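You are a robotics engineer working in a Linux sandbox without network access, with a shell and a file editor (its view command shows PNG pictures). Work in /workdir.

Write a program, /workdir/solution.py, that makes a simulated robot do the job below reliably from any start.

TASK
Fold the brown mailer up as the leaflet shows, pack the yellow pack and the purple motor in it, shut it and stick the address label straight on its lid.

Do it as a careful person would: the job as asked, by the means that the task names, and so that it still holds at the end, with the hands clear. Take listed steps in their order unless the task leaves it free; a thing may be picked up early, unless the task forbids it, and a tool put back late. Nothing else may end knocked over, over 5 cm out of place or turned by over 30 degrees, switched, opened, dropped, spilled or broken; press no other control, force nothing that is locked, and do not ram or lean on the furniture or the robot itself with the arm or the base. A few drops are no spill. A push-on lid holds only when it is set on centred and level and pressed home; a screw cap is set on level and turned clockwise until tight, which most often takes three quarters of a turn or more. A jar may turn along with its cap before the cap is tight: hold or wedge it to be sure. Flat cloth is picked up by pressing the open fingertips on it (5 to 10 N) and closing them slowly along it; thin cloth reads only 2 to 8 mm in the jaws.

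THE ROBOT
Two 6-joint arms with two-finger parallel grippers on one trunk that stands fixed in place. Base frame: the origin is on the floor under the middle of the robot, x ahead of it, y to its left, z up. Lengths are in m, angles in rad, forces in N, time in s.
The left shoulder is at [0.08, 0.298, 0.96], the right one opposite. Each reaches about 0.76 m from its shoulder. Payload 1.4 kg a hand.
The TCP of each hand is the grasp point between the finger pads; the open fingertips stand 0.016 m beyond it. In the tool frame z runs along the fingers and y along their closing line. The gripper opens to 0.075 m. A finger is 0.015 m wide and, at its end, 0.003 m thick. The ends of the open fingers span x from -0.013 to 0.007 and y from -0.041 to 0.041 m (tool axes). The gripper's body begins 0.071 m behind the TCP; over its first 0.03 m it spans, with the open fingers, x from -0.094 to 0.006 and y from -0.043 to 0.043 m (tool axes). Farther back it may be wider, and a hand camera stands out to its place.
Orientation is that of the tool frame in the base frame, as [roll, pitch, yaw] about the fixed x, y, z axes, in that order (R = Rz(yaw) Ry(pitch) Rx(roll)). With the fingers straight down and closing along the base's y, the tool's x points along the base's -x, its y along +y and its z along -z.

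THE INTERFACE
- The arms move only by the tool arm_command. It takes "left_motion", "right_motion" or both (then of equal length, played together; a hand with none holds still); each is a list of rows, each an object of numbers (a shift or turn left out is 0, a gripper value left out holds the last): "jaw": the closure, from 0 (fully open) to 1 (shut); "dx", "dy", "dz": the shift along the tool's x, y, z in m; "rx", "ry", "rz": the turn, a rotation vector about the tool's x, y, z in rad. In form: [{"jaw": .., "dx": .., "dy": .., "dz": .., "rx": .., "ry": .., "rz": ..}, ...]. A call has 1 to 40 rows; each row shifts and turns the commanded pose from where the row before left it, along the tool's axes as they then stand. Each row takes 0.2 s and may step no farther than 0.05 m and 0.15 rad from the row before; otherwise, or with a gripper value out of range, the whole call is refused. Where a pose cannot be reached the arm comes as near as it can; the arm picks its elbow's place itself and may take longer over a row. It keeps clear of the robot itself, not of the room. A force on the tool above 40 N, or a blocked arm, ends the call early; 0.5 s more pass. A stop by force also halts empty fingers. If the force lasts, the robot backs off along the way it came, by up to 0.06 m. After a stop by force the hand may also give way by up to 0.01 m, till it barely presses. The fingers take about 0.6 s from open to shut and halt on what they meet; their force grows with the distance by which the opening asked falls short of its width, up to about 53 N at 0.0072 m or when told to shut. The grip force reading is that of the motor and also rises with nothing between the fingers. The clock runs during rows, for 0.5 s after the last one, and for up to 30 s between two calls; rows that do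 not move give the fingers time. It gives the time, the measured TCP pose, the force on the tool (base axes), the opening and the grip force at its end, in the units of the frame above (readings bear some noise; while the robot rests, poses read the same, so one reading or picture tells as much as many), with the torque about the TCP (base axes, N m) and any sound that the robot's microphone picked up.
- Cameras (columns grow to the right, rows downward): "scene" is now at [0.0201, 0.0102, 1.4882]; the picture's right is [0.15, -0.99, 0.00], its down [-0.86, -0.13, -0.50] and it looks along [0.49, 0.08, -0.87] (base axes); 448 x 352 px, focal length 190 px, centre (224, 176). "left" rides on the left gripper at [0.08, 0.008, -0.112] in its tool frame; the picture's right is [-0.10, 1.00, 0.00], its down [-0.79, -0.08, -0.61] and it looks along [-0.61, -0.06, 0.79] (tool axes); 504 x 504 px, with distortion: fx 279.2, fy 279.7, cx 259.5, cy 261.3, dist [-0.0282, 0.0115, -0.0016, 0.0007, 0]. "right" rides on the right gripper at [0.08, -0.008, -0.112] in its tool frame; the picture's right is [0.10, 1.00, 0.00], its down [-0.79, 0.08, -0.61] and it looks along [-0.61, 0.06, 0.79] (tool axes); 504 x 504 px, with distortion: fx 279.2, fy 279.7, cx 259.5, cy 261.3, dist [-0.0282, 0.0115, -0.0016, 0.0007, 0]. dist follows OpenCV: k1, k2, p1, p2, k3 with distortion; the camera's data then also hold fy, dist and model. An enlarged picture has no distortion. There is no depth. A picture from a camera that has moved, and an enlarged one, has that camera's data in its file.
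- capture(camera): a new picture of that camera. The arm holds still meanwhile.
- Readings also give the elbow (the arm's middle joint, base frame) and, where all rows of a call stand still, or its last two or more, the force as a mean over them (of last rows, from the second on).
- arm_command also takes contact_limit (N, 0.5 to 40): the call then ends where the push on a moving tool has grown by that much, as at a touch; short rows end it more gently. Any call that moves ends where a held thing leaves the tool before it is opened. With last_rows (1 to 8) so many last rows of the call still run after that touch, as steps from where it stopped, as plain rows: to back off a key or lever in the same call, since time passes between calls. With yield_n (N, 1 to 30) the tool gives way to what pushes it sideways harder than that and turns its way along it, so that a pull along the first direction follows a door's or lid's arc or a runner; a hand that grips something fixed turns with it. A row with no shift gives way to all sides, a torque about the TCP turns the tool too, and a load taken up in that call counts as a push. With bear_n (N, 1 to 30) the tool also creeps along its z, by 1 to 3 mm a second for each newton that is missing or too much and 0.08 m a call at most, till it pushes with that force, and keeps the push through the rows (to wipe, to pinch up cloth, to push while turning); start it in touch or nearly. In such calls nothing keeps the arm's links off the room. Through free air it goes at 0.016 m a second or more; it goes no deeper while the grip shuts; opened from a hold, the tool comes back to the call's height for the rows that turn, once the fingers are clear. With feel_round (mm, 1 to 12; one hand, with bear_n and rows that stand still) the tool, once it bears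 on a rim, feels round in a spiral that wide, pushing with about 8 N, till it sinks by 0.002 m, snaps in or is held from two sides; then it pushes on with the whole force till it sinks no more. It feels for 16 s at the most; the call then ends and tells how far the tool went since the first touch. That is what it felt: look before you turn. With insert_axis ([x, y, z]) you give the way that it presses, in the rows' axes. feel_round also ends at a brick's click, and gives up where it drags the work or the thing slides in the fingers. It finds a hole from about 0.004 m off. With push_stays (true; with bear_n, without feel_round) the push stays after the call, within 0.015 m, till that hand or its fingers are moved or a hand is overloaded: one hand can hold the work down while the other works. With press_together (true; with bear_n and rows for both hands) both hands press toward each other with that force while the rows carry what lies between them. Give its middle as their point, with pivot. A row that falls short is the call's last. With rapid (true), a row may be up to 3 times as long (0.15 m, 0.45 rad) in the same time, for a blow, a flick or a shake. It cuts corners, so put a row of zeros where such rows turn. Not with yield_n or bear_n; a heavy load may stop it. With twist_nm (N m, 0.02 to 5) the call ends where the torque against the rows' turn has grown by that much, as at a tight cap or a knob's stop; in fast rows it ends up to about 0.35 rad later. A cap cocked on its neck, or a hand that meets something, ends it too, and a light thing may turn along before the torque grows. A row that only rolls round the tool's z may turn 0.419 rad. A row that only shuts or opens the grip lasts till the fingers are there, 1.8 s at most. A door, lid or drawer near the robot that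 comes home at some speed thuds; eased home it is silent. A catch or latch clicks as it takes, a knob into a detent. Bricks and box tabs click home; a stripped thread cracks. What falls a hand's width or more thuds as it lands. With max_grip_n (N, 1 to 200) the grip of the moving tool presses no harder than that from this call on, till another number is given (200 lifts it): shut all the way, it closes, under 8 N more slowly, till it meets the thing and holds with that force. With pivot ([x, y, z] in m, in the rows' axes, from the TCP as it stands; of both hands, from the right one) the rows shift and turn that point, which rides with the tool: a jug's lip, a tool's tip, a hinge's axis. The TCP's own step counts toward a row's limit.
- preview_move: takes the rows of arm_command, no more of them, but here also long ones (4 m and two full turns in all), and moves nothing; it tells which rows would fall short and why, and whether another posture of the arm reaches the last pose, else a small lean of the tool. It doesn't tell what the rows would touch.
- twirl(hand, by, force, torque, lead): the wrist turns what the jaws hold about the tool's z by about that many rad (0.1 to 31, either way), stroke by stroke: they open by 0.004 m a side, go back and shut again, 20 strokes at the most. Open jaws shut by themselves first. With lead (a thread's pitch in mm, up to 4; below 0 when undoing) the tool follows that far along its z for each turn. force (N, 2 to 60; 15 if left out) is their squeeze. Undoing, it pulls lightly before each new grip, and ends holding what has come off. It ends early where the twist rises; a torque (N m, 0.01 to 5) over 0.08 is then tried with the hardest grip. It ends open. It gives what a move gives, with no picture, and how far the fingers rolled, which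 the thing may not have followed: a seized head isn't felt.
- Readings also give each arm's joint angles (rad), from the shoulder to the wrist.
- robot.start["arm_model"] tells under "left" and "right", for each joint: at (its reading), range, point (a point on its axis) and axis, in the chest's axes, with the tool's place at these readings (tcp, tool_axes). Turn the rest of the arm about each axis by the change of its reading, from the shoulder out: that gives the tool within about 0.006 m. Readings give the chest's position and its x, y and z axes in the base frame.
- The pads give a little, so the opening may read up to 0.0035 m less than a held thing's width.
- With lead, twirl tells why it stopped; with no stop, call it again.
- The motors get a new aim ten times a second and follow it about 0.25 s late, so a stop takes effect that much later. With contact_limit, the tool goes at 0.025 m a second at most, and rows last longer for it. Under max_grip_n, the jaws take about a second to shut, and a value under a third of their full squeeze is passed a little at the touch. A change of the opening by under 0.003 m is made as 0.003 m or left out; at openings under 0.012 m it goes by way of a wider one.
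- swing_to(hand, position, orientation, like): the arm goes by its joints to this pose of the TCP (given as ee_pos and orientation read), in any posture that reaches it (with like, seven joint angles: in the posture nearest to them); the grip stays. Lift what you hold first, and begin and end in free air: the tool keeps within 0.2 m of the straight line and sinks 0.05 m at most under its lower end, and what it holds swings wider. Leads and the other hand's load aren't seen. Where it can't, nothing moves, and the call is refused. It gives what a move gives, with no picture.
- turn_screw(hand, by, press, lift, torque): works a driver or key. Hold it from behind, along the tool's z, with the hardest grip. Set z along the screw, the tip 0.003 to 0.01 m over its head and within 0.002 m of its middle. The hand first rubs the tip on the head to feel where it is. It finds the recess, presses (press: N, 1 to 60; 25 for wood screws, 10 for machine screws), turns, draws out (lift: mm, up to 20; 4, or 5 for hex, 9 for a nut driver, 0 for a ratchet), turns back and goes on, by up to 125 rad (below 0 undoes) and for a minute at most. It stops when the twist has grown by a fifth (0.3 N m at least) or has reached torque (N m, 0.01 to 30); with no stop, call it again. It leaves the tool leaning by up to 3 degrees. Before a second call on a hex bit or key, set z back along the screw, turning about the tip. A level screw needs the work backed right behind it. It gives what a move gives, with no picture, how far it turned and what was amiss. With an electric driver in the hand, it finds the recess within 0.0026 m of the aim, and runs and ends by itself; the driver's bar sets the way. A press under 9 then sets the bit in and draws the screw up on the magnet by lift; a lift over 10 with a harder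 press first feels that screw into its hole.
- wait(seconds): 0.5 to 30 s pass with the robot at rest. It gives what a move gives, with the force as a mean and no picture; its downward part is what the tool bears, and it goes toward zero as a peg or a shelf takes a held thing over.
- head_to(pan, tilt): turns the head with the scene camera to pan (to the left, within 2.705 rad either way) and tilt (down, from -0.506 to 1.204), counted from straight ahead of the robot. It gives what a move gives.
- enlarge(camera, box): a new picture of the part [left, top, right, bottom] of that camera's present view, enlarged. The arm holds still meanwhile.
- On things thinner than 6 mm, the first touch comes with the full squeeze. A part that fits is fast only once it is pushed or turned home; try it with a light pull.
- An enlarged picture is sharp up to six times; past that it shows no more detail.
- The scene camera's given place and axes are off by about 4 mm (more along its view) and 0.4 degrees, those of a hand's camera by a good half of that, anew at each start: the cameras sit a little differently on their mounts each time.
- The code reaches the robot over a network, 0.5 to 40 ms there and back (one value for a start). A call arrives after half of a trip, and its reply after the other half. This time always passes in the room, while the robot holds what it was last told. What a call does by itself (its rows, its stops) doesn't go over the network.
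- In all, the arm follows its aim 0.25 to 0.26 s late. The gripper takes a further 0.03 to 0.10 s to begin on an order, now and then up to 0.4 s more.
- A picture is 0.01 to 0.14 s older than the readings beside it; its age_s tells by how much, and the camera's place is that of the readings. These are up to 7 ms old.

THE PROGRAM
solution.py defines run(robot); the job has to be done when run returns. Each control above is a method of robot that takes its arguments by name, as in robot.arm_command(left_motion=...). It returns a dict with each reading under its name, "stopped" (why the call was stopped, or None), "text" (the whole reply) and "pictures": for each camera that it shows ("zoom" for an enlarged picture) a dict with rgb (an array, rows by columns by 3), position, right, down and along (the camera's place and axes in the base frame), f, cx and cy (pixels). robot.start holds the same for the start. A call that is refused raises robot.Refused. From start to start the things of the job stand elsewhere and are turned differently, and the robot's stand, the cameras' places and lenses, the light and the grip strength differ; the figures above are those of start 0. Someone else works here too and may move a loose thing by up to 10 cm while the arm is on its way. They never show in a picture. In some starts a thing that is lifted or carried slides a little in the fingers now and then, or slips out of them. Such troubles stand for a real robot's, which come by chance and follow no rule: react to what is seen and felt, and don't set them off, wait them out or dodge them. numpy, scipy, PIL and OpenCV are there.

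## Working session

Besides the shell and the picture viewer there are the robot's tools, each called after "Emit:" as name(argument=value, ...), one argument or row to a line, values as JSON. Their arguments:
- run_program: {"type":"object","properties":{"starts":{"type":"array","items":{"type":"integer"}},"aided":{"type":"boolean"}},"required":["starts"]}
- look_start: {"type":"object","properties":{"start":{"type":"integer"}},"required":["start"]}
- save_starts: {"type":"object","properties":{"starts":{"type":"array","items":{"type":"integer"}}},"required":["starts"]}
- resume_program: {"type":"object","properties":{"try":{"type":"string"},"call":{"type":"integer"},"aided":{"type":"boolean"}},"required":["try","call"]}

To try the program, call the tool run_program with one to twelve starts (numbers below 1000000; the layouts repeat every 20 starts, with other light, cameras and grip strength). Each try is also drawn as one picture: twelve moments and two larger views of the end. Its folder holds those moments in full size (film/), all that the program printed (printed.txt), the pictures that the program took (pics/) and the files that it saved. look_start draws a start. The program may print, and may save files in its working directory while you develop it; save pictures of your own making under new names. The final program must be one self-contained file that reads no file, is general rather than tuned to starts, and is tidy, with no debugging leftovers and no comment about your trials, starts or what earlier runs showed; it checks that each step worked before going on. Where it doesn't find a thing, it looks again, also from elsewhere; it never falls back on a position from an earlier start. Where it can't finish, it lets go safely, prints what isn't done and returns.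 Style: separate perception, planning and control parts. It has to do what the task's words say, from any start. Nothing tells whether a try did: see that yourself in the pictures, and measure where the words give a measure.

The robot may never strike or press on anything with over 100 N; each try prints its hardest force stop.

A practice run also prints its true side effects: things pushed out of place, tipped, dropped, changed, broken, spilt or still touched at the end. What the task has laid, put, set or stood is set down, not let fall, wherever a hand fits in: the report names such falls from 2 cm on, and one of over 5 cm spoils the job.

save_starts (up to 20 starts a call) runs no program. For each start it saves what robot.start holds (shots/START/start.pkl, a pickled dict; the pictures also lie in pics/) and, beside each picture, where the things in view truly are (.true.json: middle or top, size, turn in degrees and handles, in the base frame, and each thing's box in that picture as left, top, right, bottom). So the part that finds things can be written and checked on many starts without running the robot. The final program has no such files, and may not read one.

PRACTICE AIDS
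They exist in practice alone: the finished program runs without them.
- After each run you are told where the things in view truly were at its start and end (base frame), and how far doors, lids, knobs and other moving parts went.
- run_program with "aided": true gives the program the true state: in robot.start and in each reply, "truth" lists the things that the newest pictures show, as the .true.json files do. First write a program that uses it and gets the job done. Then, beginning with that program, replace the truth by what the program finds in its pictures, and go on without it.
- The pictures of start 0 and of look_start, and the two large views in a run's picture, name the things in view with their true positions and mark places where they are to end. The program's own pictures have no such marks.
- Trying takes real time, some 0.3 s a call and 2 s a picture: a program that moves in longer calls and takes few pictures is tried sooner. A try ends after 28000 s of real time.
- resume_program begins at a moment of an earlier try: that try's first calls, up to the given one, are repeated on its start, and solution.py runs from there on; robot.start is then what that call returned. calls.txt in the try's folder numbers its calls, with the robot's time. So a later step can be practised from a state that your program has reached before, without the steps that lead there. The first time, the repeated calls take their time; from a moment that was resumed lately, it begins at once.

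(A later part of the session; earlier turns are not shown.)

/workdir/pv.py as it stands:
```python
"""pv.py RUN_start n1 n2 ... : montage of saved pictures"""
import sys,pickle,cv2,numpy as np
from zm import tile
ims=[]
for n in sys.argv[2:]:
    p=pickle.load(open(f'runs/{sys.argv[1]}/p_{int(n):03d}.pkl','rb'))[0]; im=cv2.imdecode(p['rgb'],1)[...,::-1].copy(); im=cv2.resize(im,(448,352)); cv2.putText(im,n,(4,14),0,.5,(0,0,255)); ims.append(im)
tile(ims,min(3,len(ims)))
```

View /workdir/v/a.png

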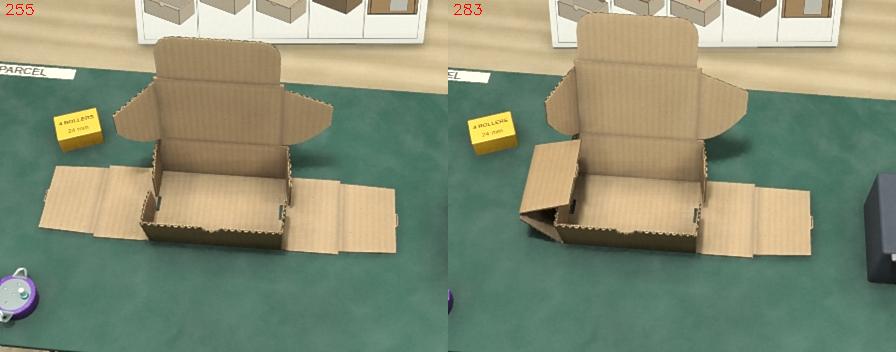

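```bash
cd /workdir && ls runs/080_start8198/p_*; python pv.py 080_start8198 $(ls runs/080_start8198/p_* | sed -E 's/.*p_0*([0-9]+).pkl/\1/' | head -3); sed -n 1,20p src/d_see.py; sed -n 196,356p src/d_see.py
```

```text
runs/080_start8198/p_004.pkl
runs/080_start8198/p_006.pkl
runs/080_start8198/p_007.pkl
runs/080_start8198/p_009.pkl
runs/080_start8198/p_010.pkl
runs/080_start8198/p_011.pkl
runs/080_start8198/p_013.pkl


# ======================================================================================
# Perception: pictures
# ======================================================================================
class View:
    """A picture, the pose of its camera, and maps of what its pixels look like."""

    def __init__(self, picture):
        turn = np.column_stack([picture[axis] for axis in ("right", "down", "along")])
        self.T = pose(picture["position"], Rotation.from_matrix(turn).as_matrix())
        self.focal = np.array([picture["f"], picture.get("fy", picture["f"])])
        self.centre, self.distortion = np.array([picture["cx"], picture["cy"]]) - 0.5, picture.get("dist")
        self.rgb = cv2.GaussianBlur(picture["rgb"].astype(np.float32), (0, 0), 0.6)
        self.size = np.array(self.rgb.shape[1::-1])
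        r, g, b = cv2.split(self.rgb)
        self.light = np.log(cv2.morphologyEx(r, cv2.MORPH_OPEN, np.ones((3, 3))) + 15)
        total = r + g + b + 30
        self.yellow = cv2.morphologyEx(np.uint8((1.5 * g - b - 0.5 * r > 0.11 * total) & (r > g)), cv2.MORPH_OPEN, np.ones((3, 3))) > 0
        self.purple = (0.8 * r + 0.2 * b - g > 0.022 * total) & (b - g > 0.05 * total)
    states[1:, [STATE.index(name) for name in names]] = np.reshape(values, (len(values), -1))
    return states


def centred(view, states, floor):
    """The best of these states of the mailer, once each has its middle on that of the card in the picture."""
    def middle(image):
        return view.on_level(np.argwhere(image[::3, ::3])[:, ::-1] * 3, floor)[:, :2].mean(0)

    if (view.card > 0.8).sum() < 1000:
        raise Trouble("the mailer is not in sight")
    for _ in range(2):
        poses = Outline(view, *mailer_at(states, floor)).poses
        shapes = zip(*[view.pixels(apply(T, PANEL_CORNERS[name])) for name, T in zip(HINGES, poses)])
        states[:, :2] += middle(view.card > 0.8) - np.array([middle(paint(view.card.shape, shape)) for shape in shapes])
    return states[np.argmax(Outline(view, *mailer_at(states, floor)).covered())]


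def fit_blank(view, placed, spread, reach):
    """As fit_edges for the flat blank, which has to show well."""
    x, off = fit_edges(view, lambda x: (placed(x), np.zeros((len(x), len(FOLDS)))), spread, np.r_[np.geomspace(reach, 2, 7).round(), 2])
    if np.isfinite(off).sum() < 45 or np.nanmedian(np.abs(off)) > 0.4:
        raise Trouble("the flat mailer does not show well")
    return x


def follow_mailer(view, scene, doubt):
    """The scene as the picture shows it, and how well it does. The doubt tells, for each part of the state, how far
    from the given scene it may well be."""
    expected, doubt = state_of(scene), np.array([doubt[name] for name in STATE])
    loose = [name for name, d in zip(STATE, doubt) if d > 2]

    def merit(states, score=Outline.score):
        return score(Outline(view, *mailer_at(states, scene.floor))) - 150 * np.log1p(((states - expected) / doubt) ** 2).sum(1)

    def best(state, names, values, score=Outline.score):
        states = varied(state, names, values)
        return states[np.argmax(merit(states, score))]

    def placed(state, size):
        for k in 2 * (0, 1, 2):
            state = best(state, [STATE[k]], state[k] + np.arange(-7, 8) * size * (0.02, 0.02, 7)[k], Outline.covered)
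        return state

    def folded(state):
        if "tip" in loose:
            state = best(state, ("tip", "back"), TIPPINGS)
        for name in sorted(set(loose) & set(FOLDS), key=STATE.index):
            if "outer" in name:
                state = best(state, [part + name[-1] for part in SIDE_PARTS], SIDE_SHAPES)
            near = state[STATE.index(name)] + np.arange(-20, 21, 4)
            state = best(state, [name], near if name[:-1] in SIDE_PARTS else np.arange(-40 if "ear" in name else -20, 125, 3 if name in ("back", "lid") else 5))
        return state

    def refined(state, reaches=(5, 3, 2)):
        spread = np.minimum(doubt, np.r_[0.005, 0.005, 3, 3, [4] * len(FOLDS)])
        return state + fit_edges(view, lambda x: mailer_at(state + x, scene.floor), spread, reaches)[0]

    choices = [varied(expected, ["yaw"], expected[2] + np.arange(-40, 41, 10)), varied(expected, ("tip", "back"), TIPPINGS)]
    moved = [centred(view, states, scene.floor) for states in choices[:1 + ("tip" in loose)]]
    found = [refined(state) for state in (expected, folded(expected), *[placed(state, 0.2) for state in (expected, *moved)])]
    state = found[np.argmax(merit(np.array(found)))]
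    for _ in range(2):
        state = folded(state)
        found += [refined(state), refined(placed(state, 0.15))]
        state = found[-2 + np.argmax(merit(np.array(found[-2:])))]
    states = refined(found[np.argmax(merit(np.array(found)))], (3, 2))[None]
    box, angles = mailer_at(states, scene.floor)
    return scene.but(box[0], **dict(zip(FOLDS, angles[0]))), merit(states)[0]


# ======================================================================================
# Perception: the board, the goods and the label
# ======================================================================================
def block(low, high):
    return np.array(np.meshgrid(*zip(low, high))).reshape(3, -1).T


SIZES = {"pack": np.array([0.056, 0.04, 0.026]), "motor": np.array([0.072, 0.066, 0.036]), "feeder": np.array([0.12, 0.142, 0.076])}
MOTOR_BODY = np.array([(0.023 * cos(a) - 0.013, 0.023 * sin(a), z) for a in range(0, 360, 20) for z in (-0.018, 0.002)])
MOTOR_PLUG = block((0.01, -0.013, -0.012), (0.028, 0.013, 0))
LABEL = block((-0.03, -0.04, 0), (0.03, 0.04, 0))
LABEL_ON_FEEDER = pose([0, -0.031, 0.037])
FEEDER_BODY = block((-0.06, -0.016, -0.075), (0.06, 0.102, 0))


def blobs(mask, least):
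    """The pixels of each patch of a mask that is large enough, the largest first."""
    _, numbers, stats, _ = cv2.connectedComponentsWithStats(np.uint8(mask))
    return [np.argwhere(numbers == k)[:, ::-1] for k in np.argsort(-stats[:, 4]) if k and stats[k, 4] >= least]


def closed(mask, size):
    return cv2.morphologyEx(np.uint8(mask), cv2.MORPH_CLOSE, cv2.getStructuringElement(cv2.MORPH_ELLIPSE, (int(size) | 1,) * 2)) > 0


def find_board(view, z):
    """The corners of the green board, or None."""
    found = blobs(cv2.morphologyEx(np.uint8(view.green), cv2.MORPH_OPEN, np.ones((5, 5))), 2000)
    if not found:
        return None
    P = view.on_level(np.vstack([pixels for pixels in found if len(pixels) > 0.2 * len(found[0])]), z)
    return np.c_[cv2.boxPoints(cv2.minAreaRect(np.float32(P[:, :2]))), [z] * 4]


def fit_shape(view, parts, middle, yaws):
    """The level pose at which the parts of a thing, each corners and a map of the pixels that speak for them, fit best,
    and how well (up to 1). The search starts with the first part at this middle."""
    def poses(values):
        return pose(vec(*values.T[:2], middle[2]), rot(vec(0, 0, rad(values[:, 2])))) @ pose(-parts[0][0].mean(0))

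    def tally(T):
        masks = [(paint(image.shape, [view.pixels(apply(T, corners))]), image) for corners, image in parts]
        return np.sum([np.array([cv2.mean(image, mask)[0], 1]) * cv2.countNonZero(mask) for mask, image in masks], 0)

    def best(values):
        score = np.array([tally(T)[0] for T in poses(values)])
        return values[np.argmax(score)]

    found = best(np.array([(*middle[:2], yaw) for yaw in yaws]))
    for step in np.vstack([np.diag([0.002, 0.002, 5]) * size for size in (1, 0.5, 0.25, 0.15)]):
        found = best(found + np.outer([0, -1, 1, -2, 2, -3, 3], step))
    T = poses(found[None])[0]
    score, area = tally(T)
    return T, score / max(area, 1)


def find_item(view, name, scene):
    """The pose of the pack or the motor on the board or in the mailer, or None."""
    per_metre = view.focal[0] / (view.T[2, 3] - scene.floor)
    colour = (view.yellow if name == "pack" else view.purple) & view.bench & ~view.hidden
    pixels = np.argwhere(colour)[:, ::-1]
    _, _, _, densest = cv2.minMaxLoc(cv2.blur(np.float32(colour), (int(0.04 * per_metre),) * 2))
    places = view.on_level(np.vstack([densest, pixels]), scene.floor)
    pixels = pixels[np.linalg.norm(places[1:] - places[0], axis=1) < 0.06]
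    if len(pixels) < ((0.02 if name == "pack" else 0.009) * per_metre) ** 2:
        return None
    corners = block(-SIZES[name] / 2, SIZES[name] / 2) if name == "pack" else MOTOR_BODY
    middle = view.on_level((pixels.min(0) + pixels.max(0)) / 2, scene.floor + (SIZES[name][2] - CARD) / 2 + corners[:, 2].mean())
    middle = middle + CARD * Z * (scene.off_mailer(middle[None])[0] < 0)
    before = [part for part, T in scene.raised.items() if apply(inv(T), middle)[2] * apply(inv(T), view.T[:3, 3])[2] < 0]
    against = np.float32(np.abs(view.card) > 0.7) * ~mailer_mask(view, scene, before)
    body = paint(colour.shape, [pixels]) > 0
    parts = [(corners, np.where(body, 1, -against))]
    if name == "motor":
        parts.append((MOTOR_PLUG, np.where(view.white & ~body, 1, -against)))
    T, fit = fit_shape(view, parts, middle, range(0, 360, 10))
    return T if fit > 0.3 else None


def find_label(view, z, over, on_feeder=True):
    """The pose of the label, which lies at this height over an area, or None."""
    per_metre = view.focal[0] / (view.T[2, 3] - z)
    white = closed(view.white, 0.012 * per_metre)
    parts = [(LABEL, np.float32(2 * white - 1))]
    if on_feeder:
        parts.append((FEEDER_BODY, np.float32(np.where(view.green, -0.3, 0.3) * ~white)))
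    middles = [view.on_level(pixels.mean(0), z) for pixels in blobs(white, (0.035 * per_metre) ** 2)]
    found = [fit_shape(view, parts, middle, range(0, 360, 15)) for middle in middles if beyond(over[:, :2], middle) < 0.02]
    T, fit = max(found, key=lambda pair: pair[1], default=(None, 0))
    return T if fit > 0.2 else None
```

View /workdir/v/a.png

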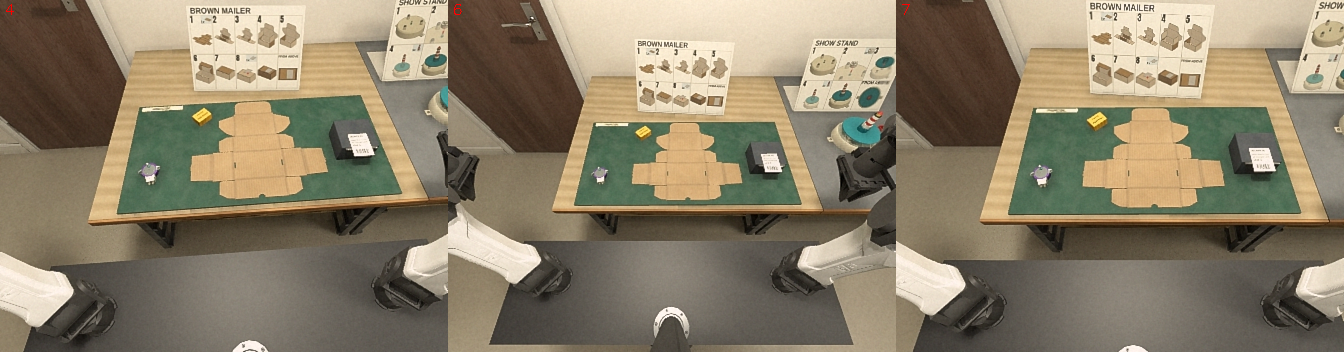

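```bash
cd /workdir && wc -l src/*.py && cat src/j_job.py
```

```text
   148 src/a_geom.py
   123 src/b_arm.py
    63 src/c_box.py
   356 src/d_see.py
   216 src/e_clear.py
   241 src/f_plan.py
   104 src/g_moves.py
   239 src/h_ctrl.py
   750 src/i_steps.py
   281 src/j_job.py
  2521 total


# ======================================================================================
# The job as a whole
# ======================================================================================
BENCH_HEIGHT = 0.75        # only a first guess: the size of the blank in the picture gives the true one
WITHIN_REACH = block((0.17, -0.55, BENCH_HEIGHT), (0.85, 0.62, BENCH_HEIGHT))
HEAD_TURNS = ((0.0, 1.05), (0.35, 0.95), (-0.3, 0.95))
MOST_ATTEMPTS = 5


class Job(Steps):
    """Looks, does the first step that is not yet done, and looks again."""

    def __init__(self, robot):
        self.arms = {hand: Arm(robot.start, hand) for hand in HANDS}
        self.hands = Hands(robot, self.arms)
        self.eyes = Eyes(self.hands)
        self.scene = Scene(pose([0.4, 0, BENCH_HEIGHT]), {}, {}, BENCH_HEIGHT)
        self.attempt, self.attempts, self.relocations, self.hints = 0, Counter(), Counter(), {}
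        self.done, self.script, self.label, self.label_grip = set(), None, None, {}

    # ---- getting ready ---------------------------------------------------------------
    def aside(self, hand):
        return Way(pose([0.26, 0.56 if hand == "left" else -0.48, BENCH_HEIGHT + 0.21], DOWN), 0 if self.label_grip else 0.02)

    def clear_view(self):
        away = {hand: self.aside(hand) for hand in HANDS if np.linalg.norm((self.hands.pose(hand) - self.aside(hand).T)[:3, 3]) > 0.05}
        if away:
            self.hands.travel(away, self.scene)
        for hand in HANDS:
            self.hands.make_sure(hand)

    def prepare(self):
        """Finds everything and calibrates the hands on the blank, which has to lie still meanwhile."""
        calibrated = set()
        for pan, tilt in HEAD_TURNS:
            try:
                self.clear_view()
                if not calibrated:
                    self.survey()
                for hand in 2 * HANDS:
                    if hand not in calibrated and self.calibrate(hand) & self.lay_still():
                        calibrated.add(hand)
                if len(calibrated) == 2:
                    return
            except Trouble as trouble:
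                self.noticed(trouble)
                self.eyes.turn_head(pan, tilt)
        raise Trouble("the flat mailer was not found")

    def lay_still(self):
        """Whether the flat blank still lies where it was found."""
        before = self.scene
        self.look()
        box = self.scene.laid_flat().box
        still = np.abs(apply(box, EDGE_POINT) - apply(before.box, EDGE_POINT)).max() < 0.003
        self.scene = self.scene.but(before.box if still else box, **before.angles)
        return still

    def survey(self):
        """Finds the board and the flat blank, which also shows how the head's camera is tilted."""
        self.eyes.board = None
        self.eyes.board = find_board(self.eyes.zoom(WITHIN_REACH, 0), BENCH_HEIGHT)
        if self.eyes.board is None:
            raise Trouble("the board is not in sight")
        overview = self.eyes.zoom(self.eyes.board, 0.03)
        box = mailer_at(centred(overview, varied(state_of(self.scene), ["yaw"], np.arange(0, 360, 6)), BENCH_HEIGHT)[None], BENCH_HEIGHT)[0][0]
        view = self.eyes.zoom(apply(box, EDGE_POINT), 0.04)
        box = box @ twist(fit_blank(view, lambda x: box @ twist(x), np.array([0.015, 0.015, 0.01, 0.015, 0.015, 0.06]), 24))
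        floor = box[2, 3]
        level = pose(box[:3, 3], rot(Z * yaw_of(box)))
        self.eyes.mount = self.eyes.mount @ inv(view.T) @ level @ inv(box) @ view.T
        overview.T = level @ inv(box) @ overview.T
        self.eyes.board = find_board(overview, floor)
        self.scene = Scene(level, {}, {}, floor, self.eyes.board)
        for name in SIZES:
            self.find(name, overview)

    def calibrate(self, hand):
        """Shows the blank to a hand's camera from several postures, to learn where that hand truly is."""
        arm, taken, sights = self.arms[hand], [], []

        def sighted(q, view, camera, reach):
            tool = arm.true_pose(q) @ arm.mount
            view.T = tool @ camera
            with suppress(Trouble):
                x = fit_blank(view, lambda x: tool @ inv(twist(x)) @ inv(tool) @ self.scene.box, np.repeat([0.02, 0.07], 3), reach)
                return [(q, tool @ twist(x))]
            return []

        for q in viewpoints(arm, self.scene, self.hands.limb(other_than(hand)), *self.eyes.from_hand(hand)):
            with suppress(NoRoom):
                self.hands.travel({hand: Way(arm.true_pose(q))}, self.scene)
                self.hands.wait(0.5)
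                taken.append((arm.solve(self.hands.pose_as_read(hand)), *self.eyes.from_hand(hand)))
                sights += sighted(*taken[-1], 16 if len(sights) > 1 else 48)
                if sights:
                    arm.calibrate(*zip(*sights))
        sights = [sight for shot in taken for sight in sighted(*shot, 16)]
        return len(sights) >= 5 and arm.calibrate(*zip(*sights)) < 0.003

    # ---- looking ---------------------------------------------------------------------
    def doubts(self, worked):
        """How far each part of the mailer's state may well differ from what is expected after work on these folds."""
        doubt = {**dict.fromkeys(FOLDS, 4.0), "x": 0.01, "y": 0.01, "yaw": 5, "lid": 0.5, "tuck": 1.0}
        doubt["tip"] = 0.3 if "back" in self.done else 15
        if "L" in self.done and "R" in self.done:
            doubt.update({name: 0.3 for name in FOLDS if "ear" in name}, front=1, back=1, lid=2, tuck=4)
        return {**doubt, **dict.fromkeys(worked, 20.0)}

    def view_mailer(self):
        P = np.vstack(list(self.scene.points.values()))
        return self.eyes.zoom(np.vstack([P, P.mean(0) + 0.15 * (X + Y), P.mean(0) - 0.15 * (X + Y)]), 0.05)

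    def look(self, worked=(), or_else=()):
        """Brings the scene up to date, starting from what is expected or else from these scenes."""
        self.clear_view()
        for _ in range(2):
            before, view = self.scene, self.view_mailer()
            seen = max((follow_mailer(view, scene, self.doubts(worked)) for scene in (before, *or_else)), key=lambda found: found[1])[0]
            self.scene = before.with_mailer_moved(seen.box @ inv(before.box)).but(**seen.angles)
            if np.linalg.norm((seen.box - before.box)[:2, 3]) < 0.04:
                break
        outside = [name for name in SIZES if not (self.scene.holds(name) and (self.scene.angles["lid"] > 30 or self.find(name, view)))]
        overview = self.eyes.zoom(self.scene.board, 0.03)
        for name in outside:
            self.find(name, overview)
        if self.scene.angles["lid"] > 60:
            lid = apply(self.scene.panel("lid"), PANEL_CORNERS["lid"])
            self.label = find_label(view, lid[:, 2].mean() + CARD / 2, lid, False)

    def find(self, name, view):
        if name == "feeder":
            T = None if "label" in self.done else find_label(view, self.scene.floor - CARD / 2 - FEEDER_BODY[:, 2].min(), self.scene.board)
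            T = T if T is None else T @ inv(LABEL_ON_FEEDER)
        else:
            T = find_item(view, name, self.scene)
        if T is not None:
            self.scene = self.scene.placed(name, T)
        return T is not None

    def find_closely(self, name):
        """Looks at a thing from near by; where it does not show, from other places too."""
        for turn in (None, *HEAD_TURNS):
            if name in self.scene.blocks and self.find(name, self.eyes.zoom(self.scene.blocks[name][0][None, :3, 3], 0.09)):
                return
            if turn:
                self.eyes.turn_head(*turn)
            self.find(name, self.eyes.zoom(self.scene.board, 0.1))
        raise Trouble(f"the {name} is not in sight")

    def check_unmoved(self):
        """With the hands near: the board must not show where the mailer should be."""
        view = self.view_mailer()
        inside = (cv2.erode(np.uint8(mailer_mask(view, self.scene)), np.ones((11, 11))) > 0) & ~view.hidden
        self.bare = (view.green & inside).sum() / (inside.sum() + 1000)
        if self.bare > 0.04:
            raise Postponed("the mailer has been moved")

    def confirm(self, hand, name, T):
        """Just before the grip: the hand's camera must show the thing where it is expected."""
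        view, size = self.eyes.from_hand(hand)[0], SIZES[name]
        corners, colour = {"pack": (block(-size / 2, size / 2), view.yellow), "motor": (MOTOR_BODY, view.purple),
                           "feeder": (apply(LABEL_ON_FEEDER, LABEL), view.white)}[name]
        expected = paint(colour.shape, [view.pixels(apply(T, corners))]) * ~view.hidden
        patches = blobs(colour & (cv2.dilate(expected, np.ones((25, 25))) > 0), 20)
        shown = paint(colour.shape, [np.vstack(patches)] if patches else [])
        self.bare = 1 - (shown * expected).sum() / (expected.sum() + 1)
        if self.bare > 0.35 + 0.1 * self.attempt:
            raise Postponed(f"the {name} has been moved")

    # ---- what comes next -------------------------------------------------------------
    def rolled(self, tag):
        return sum(self.scene.angles[part + tag] for part in SIDE_PARTS) > 235 and self.scene.angles["outer" + tag] > 80

    def packed(self, name):
        """Whether an item lies in the mailer, so near its place that the other one and the lid's wings fit in."""
        if not self.scene.holds(name):
            return False
        low, high = ITEMS[name]["span"] + 0.003 * max(self.attempts["pack", (name,)] - 1, 0) * np.array([-1, 1])
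        return self.scene.angles["wingL"] > 45 or low < apply(inv(self.scene.box), self.scene.blocks[name][0][:3, 3])[0] < high

    def next_fold(self):
        """The next step on the walls, its arguments and the folds that it works on; None when they stand."""
        angles, open_sides = self.scene.angles, [tag for tag in "LR" if not self.rolled(tag)]
        self.done -= {*open_sides, *["seated" + tag for tag in open_sides]}
        if len(open_sides) == 2:
            if angles["back"] > 84.5 - 2.5 * self.attempts["crease again"]:
                self.done.add("back")
            if angles["front"] < 33 or angles["back"] < 27:
                return self.begin, (), ("front", "back")
            if angles["front"] < (50 if "back" in self.done and self.attempts["crease_front", ()] else 70):
                return self.crease_front, (), ("front", "front_earL", "front_earR")
            if "back" not in self.done:
                return self.crease_back, (), ("back", "back_earL", "back_earR")
        for wall in ("back", "front"):
            for tag in open_sides:
                if angles[wall + "_ear" + tag] < (80 if self.attempts["fold_ear", (wall, tag)] < 2 and angles["outer" + tag] < 20 else 72):
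                    if wall == "back" and len(open_sides) == 2 and angles["back"] > 78 + 3 * self.attempts["set_back_wall", (68,)] ** 2:
                        return self.set_back_wall, (68,), ("back",)
                    return self.fold_ear, (wall, tag), (wall + "_ear" + tag, "back", "front")
        for tag in "LR":
            if len(open_sides) == 2 and abs(angles["back"] - 88) > 2 + self.attempts["set_back_wall", (87,)] ** 2:
                return self.set_back_wall, (87,), ("back",)
            loose = tag not in self.done and self.done >= {"seatedL", "seatedR"} and self.attempts["roll_side", (tag,)] < 3
            if tag in open_sides or loose:
                return self.roll_side, (tag,), [part + tag for part in SIDE_PARTS]
            if "seated" + tag not in self.done and self.attempts["seat_side", (tag,)] < 3:
                return self.seat_side, (tag,), ()

    def next_step(self):
        angles = self.scene.angles
        if angles["lid"] < 84:
            if self.next_fold():
                return self.next_fold()
            for name in ITEMS:
                if not self.packed(name):
                    return self.pack, (name,), ()
            for tag in "LR":
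                if angles["wing" + tag] < 88:
                    return self.fold_wing, (tag,), ("wing" + tag,)
            if angles["tuck"] < 40:
                return self.fold_tuck, (), ("tuck",)
            return self.shut_lid, (), ("lid", "tuck")
        if self.label is None:
            return self.stick_label, (), ()
        if "smoothed" not in self.done:
            return self.smooth_label, (), ()

    def begin(self):
        """Raises the front wall; if it lies out of reach, the blank is turned first."""
        try:
            self.raise_front()
        except NoRoom:
            self.turn_blank()
            raise Postponed

    def work(self):
        while self.next_step():
            step, arguments, worked = self.next_step()
            key = step.__name__, arguments
            self.attempt, self.script, undone = int(self.attempts[key]), None, [self.scene]
            self.starting(key)
            if self.attempt >= MOST_ATTEMPTS:
                raise Trouble("the step " + key[0].replace("_", " ") + " fails again and again")
            try:
                step(*arguments)
                self.attempts[key], undone = self.attempts[key] + 1, []
            except Trouble as trouble:
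                self.noticed(trouble)
                self.attempts[key] += 0.25 if isinstance(trouble, Postponed) else 1
                worked = [*worked, *(name for name in FOLDS if name in str(trouble).split())]
                self.let_go()
            try:
                self.look(worked, undone if self.script else ())
            except Trouble as trouble:
                self.noticed(trouble)
                self.let_go()
                self.look(FOLDS)

    def let_go(self):
        """Eases off, opens the jaws and draws the hands back, the one that holds the mailer last."""
        for hand in sorted(HANDS, key=lambda hand: self.script is None or hand != self.script.hand):
            here = Way(self.hands.pose(hand), 0 if self.label_grip else min(self.hands.opening(hand) + 0.025, FULL_OPENING))
            near = self.scene.room(self.hands.limb(hand), tips_may_touch=False)[0] < 0.012 or here.T[2, 3] < self.scene.floor + 0.04
            for w in (here, here.backed(0.04).moved(0.005 * Z), here.backed(0.08).moved(0.02 * Z))[:3 if near else 1]:
                with suppress(Trouble):
                    self.hands.go(hand, w, step=0.012)
            with suppress(Trouble):
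                self.hands.go(hand, self.hands.way[hand], max_grip_n=200)


def run(robot):
    job = Job(robot)
    try:
        job.prepare()
        job.work()
    except Trouble as trouble:
        job.let_go()
        print("Not done:", trouble)
```

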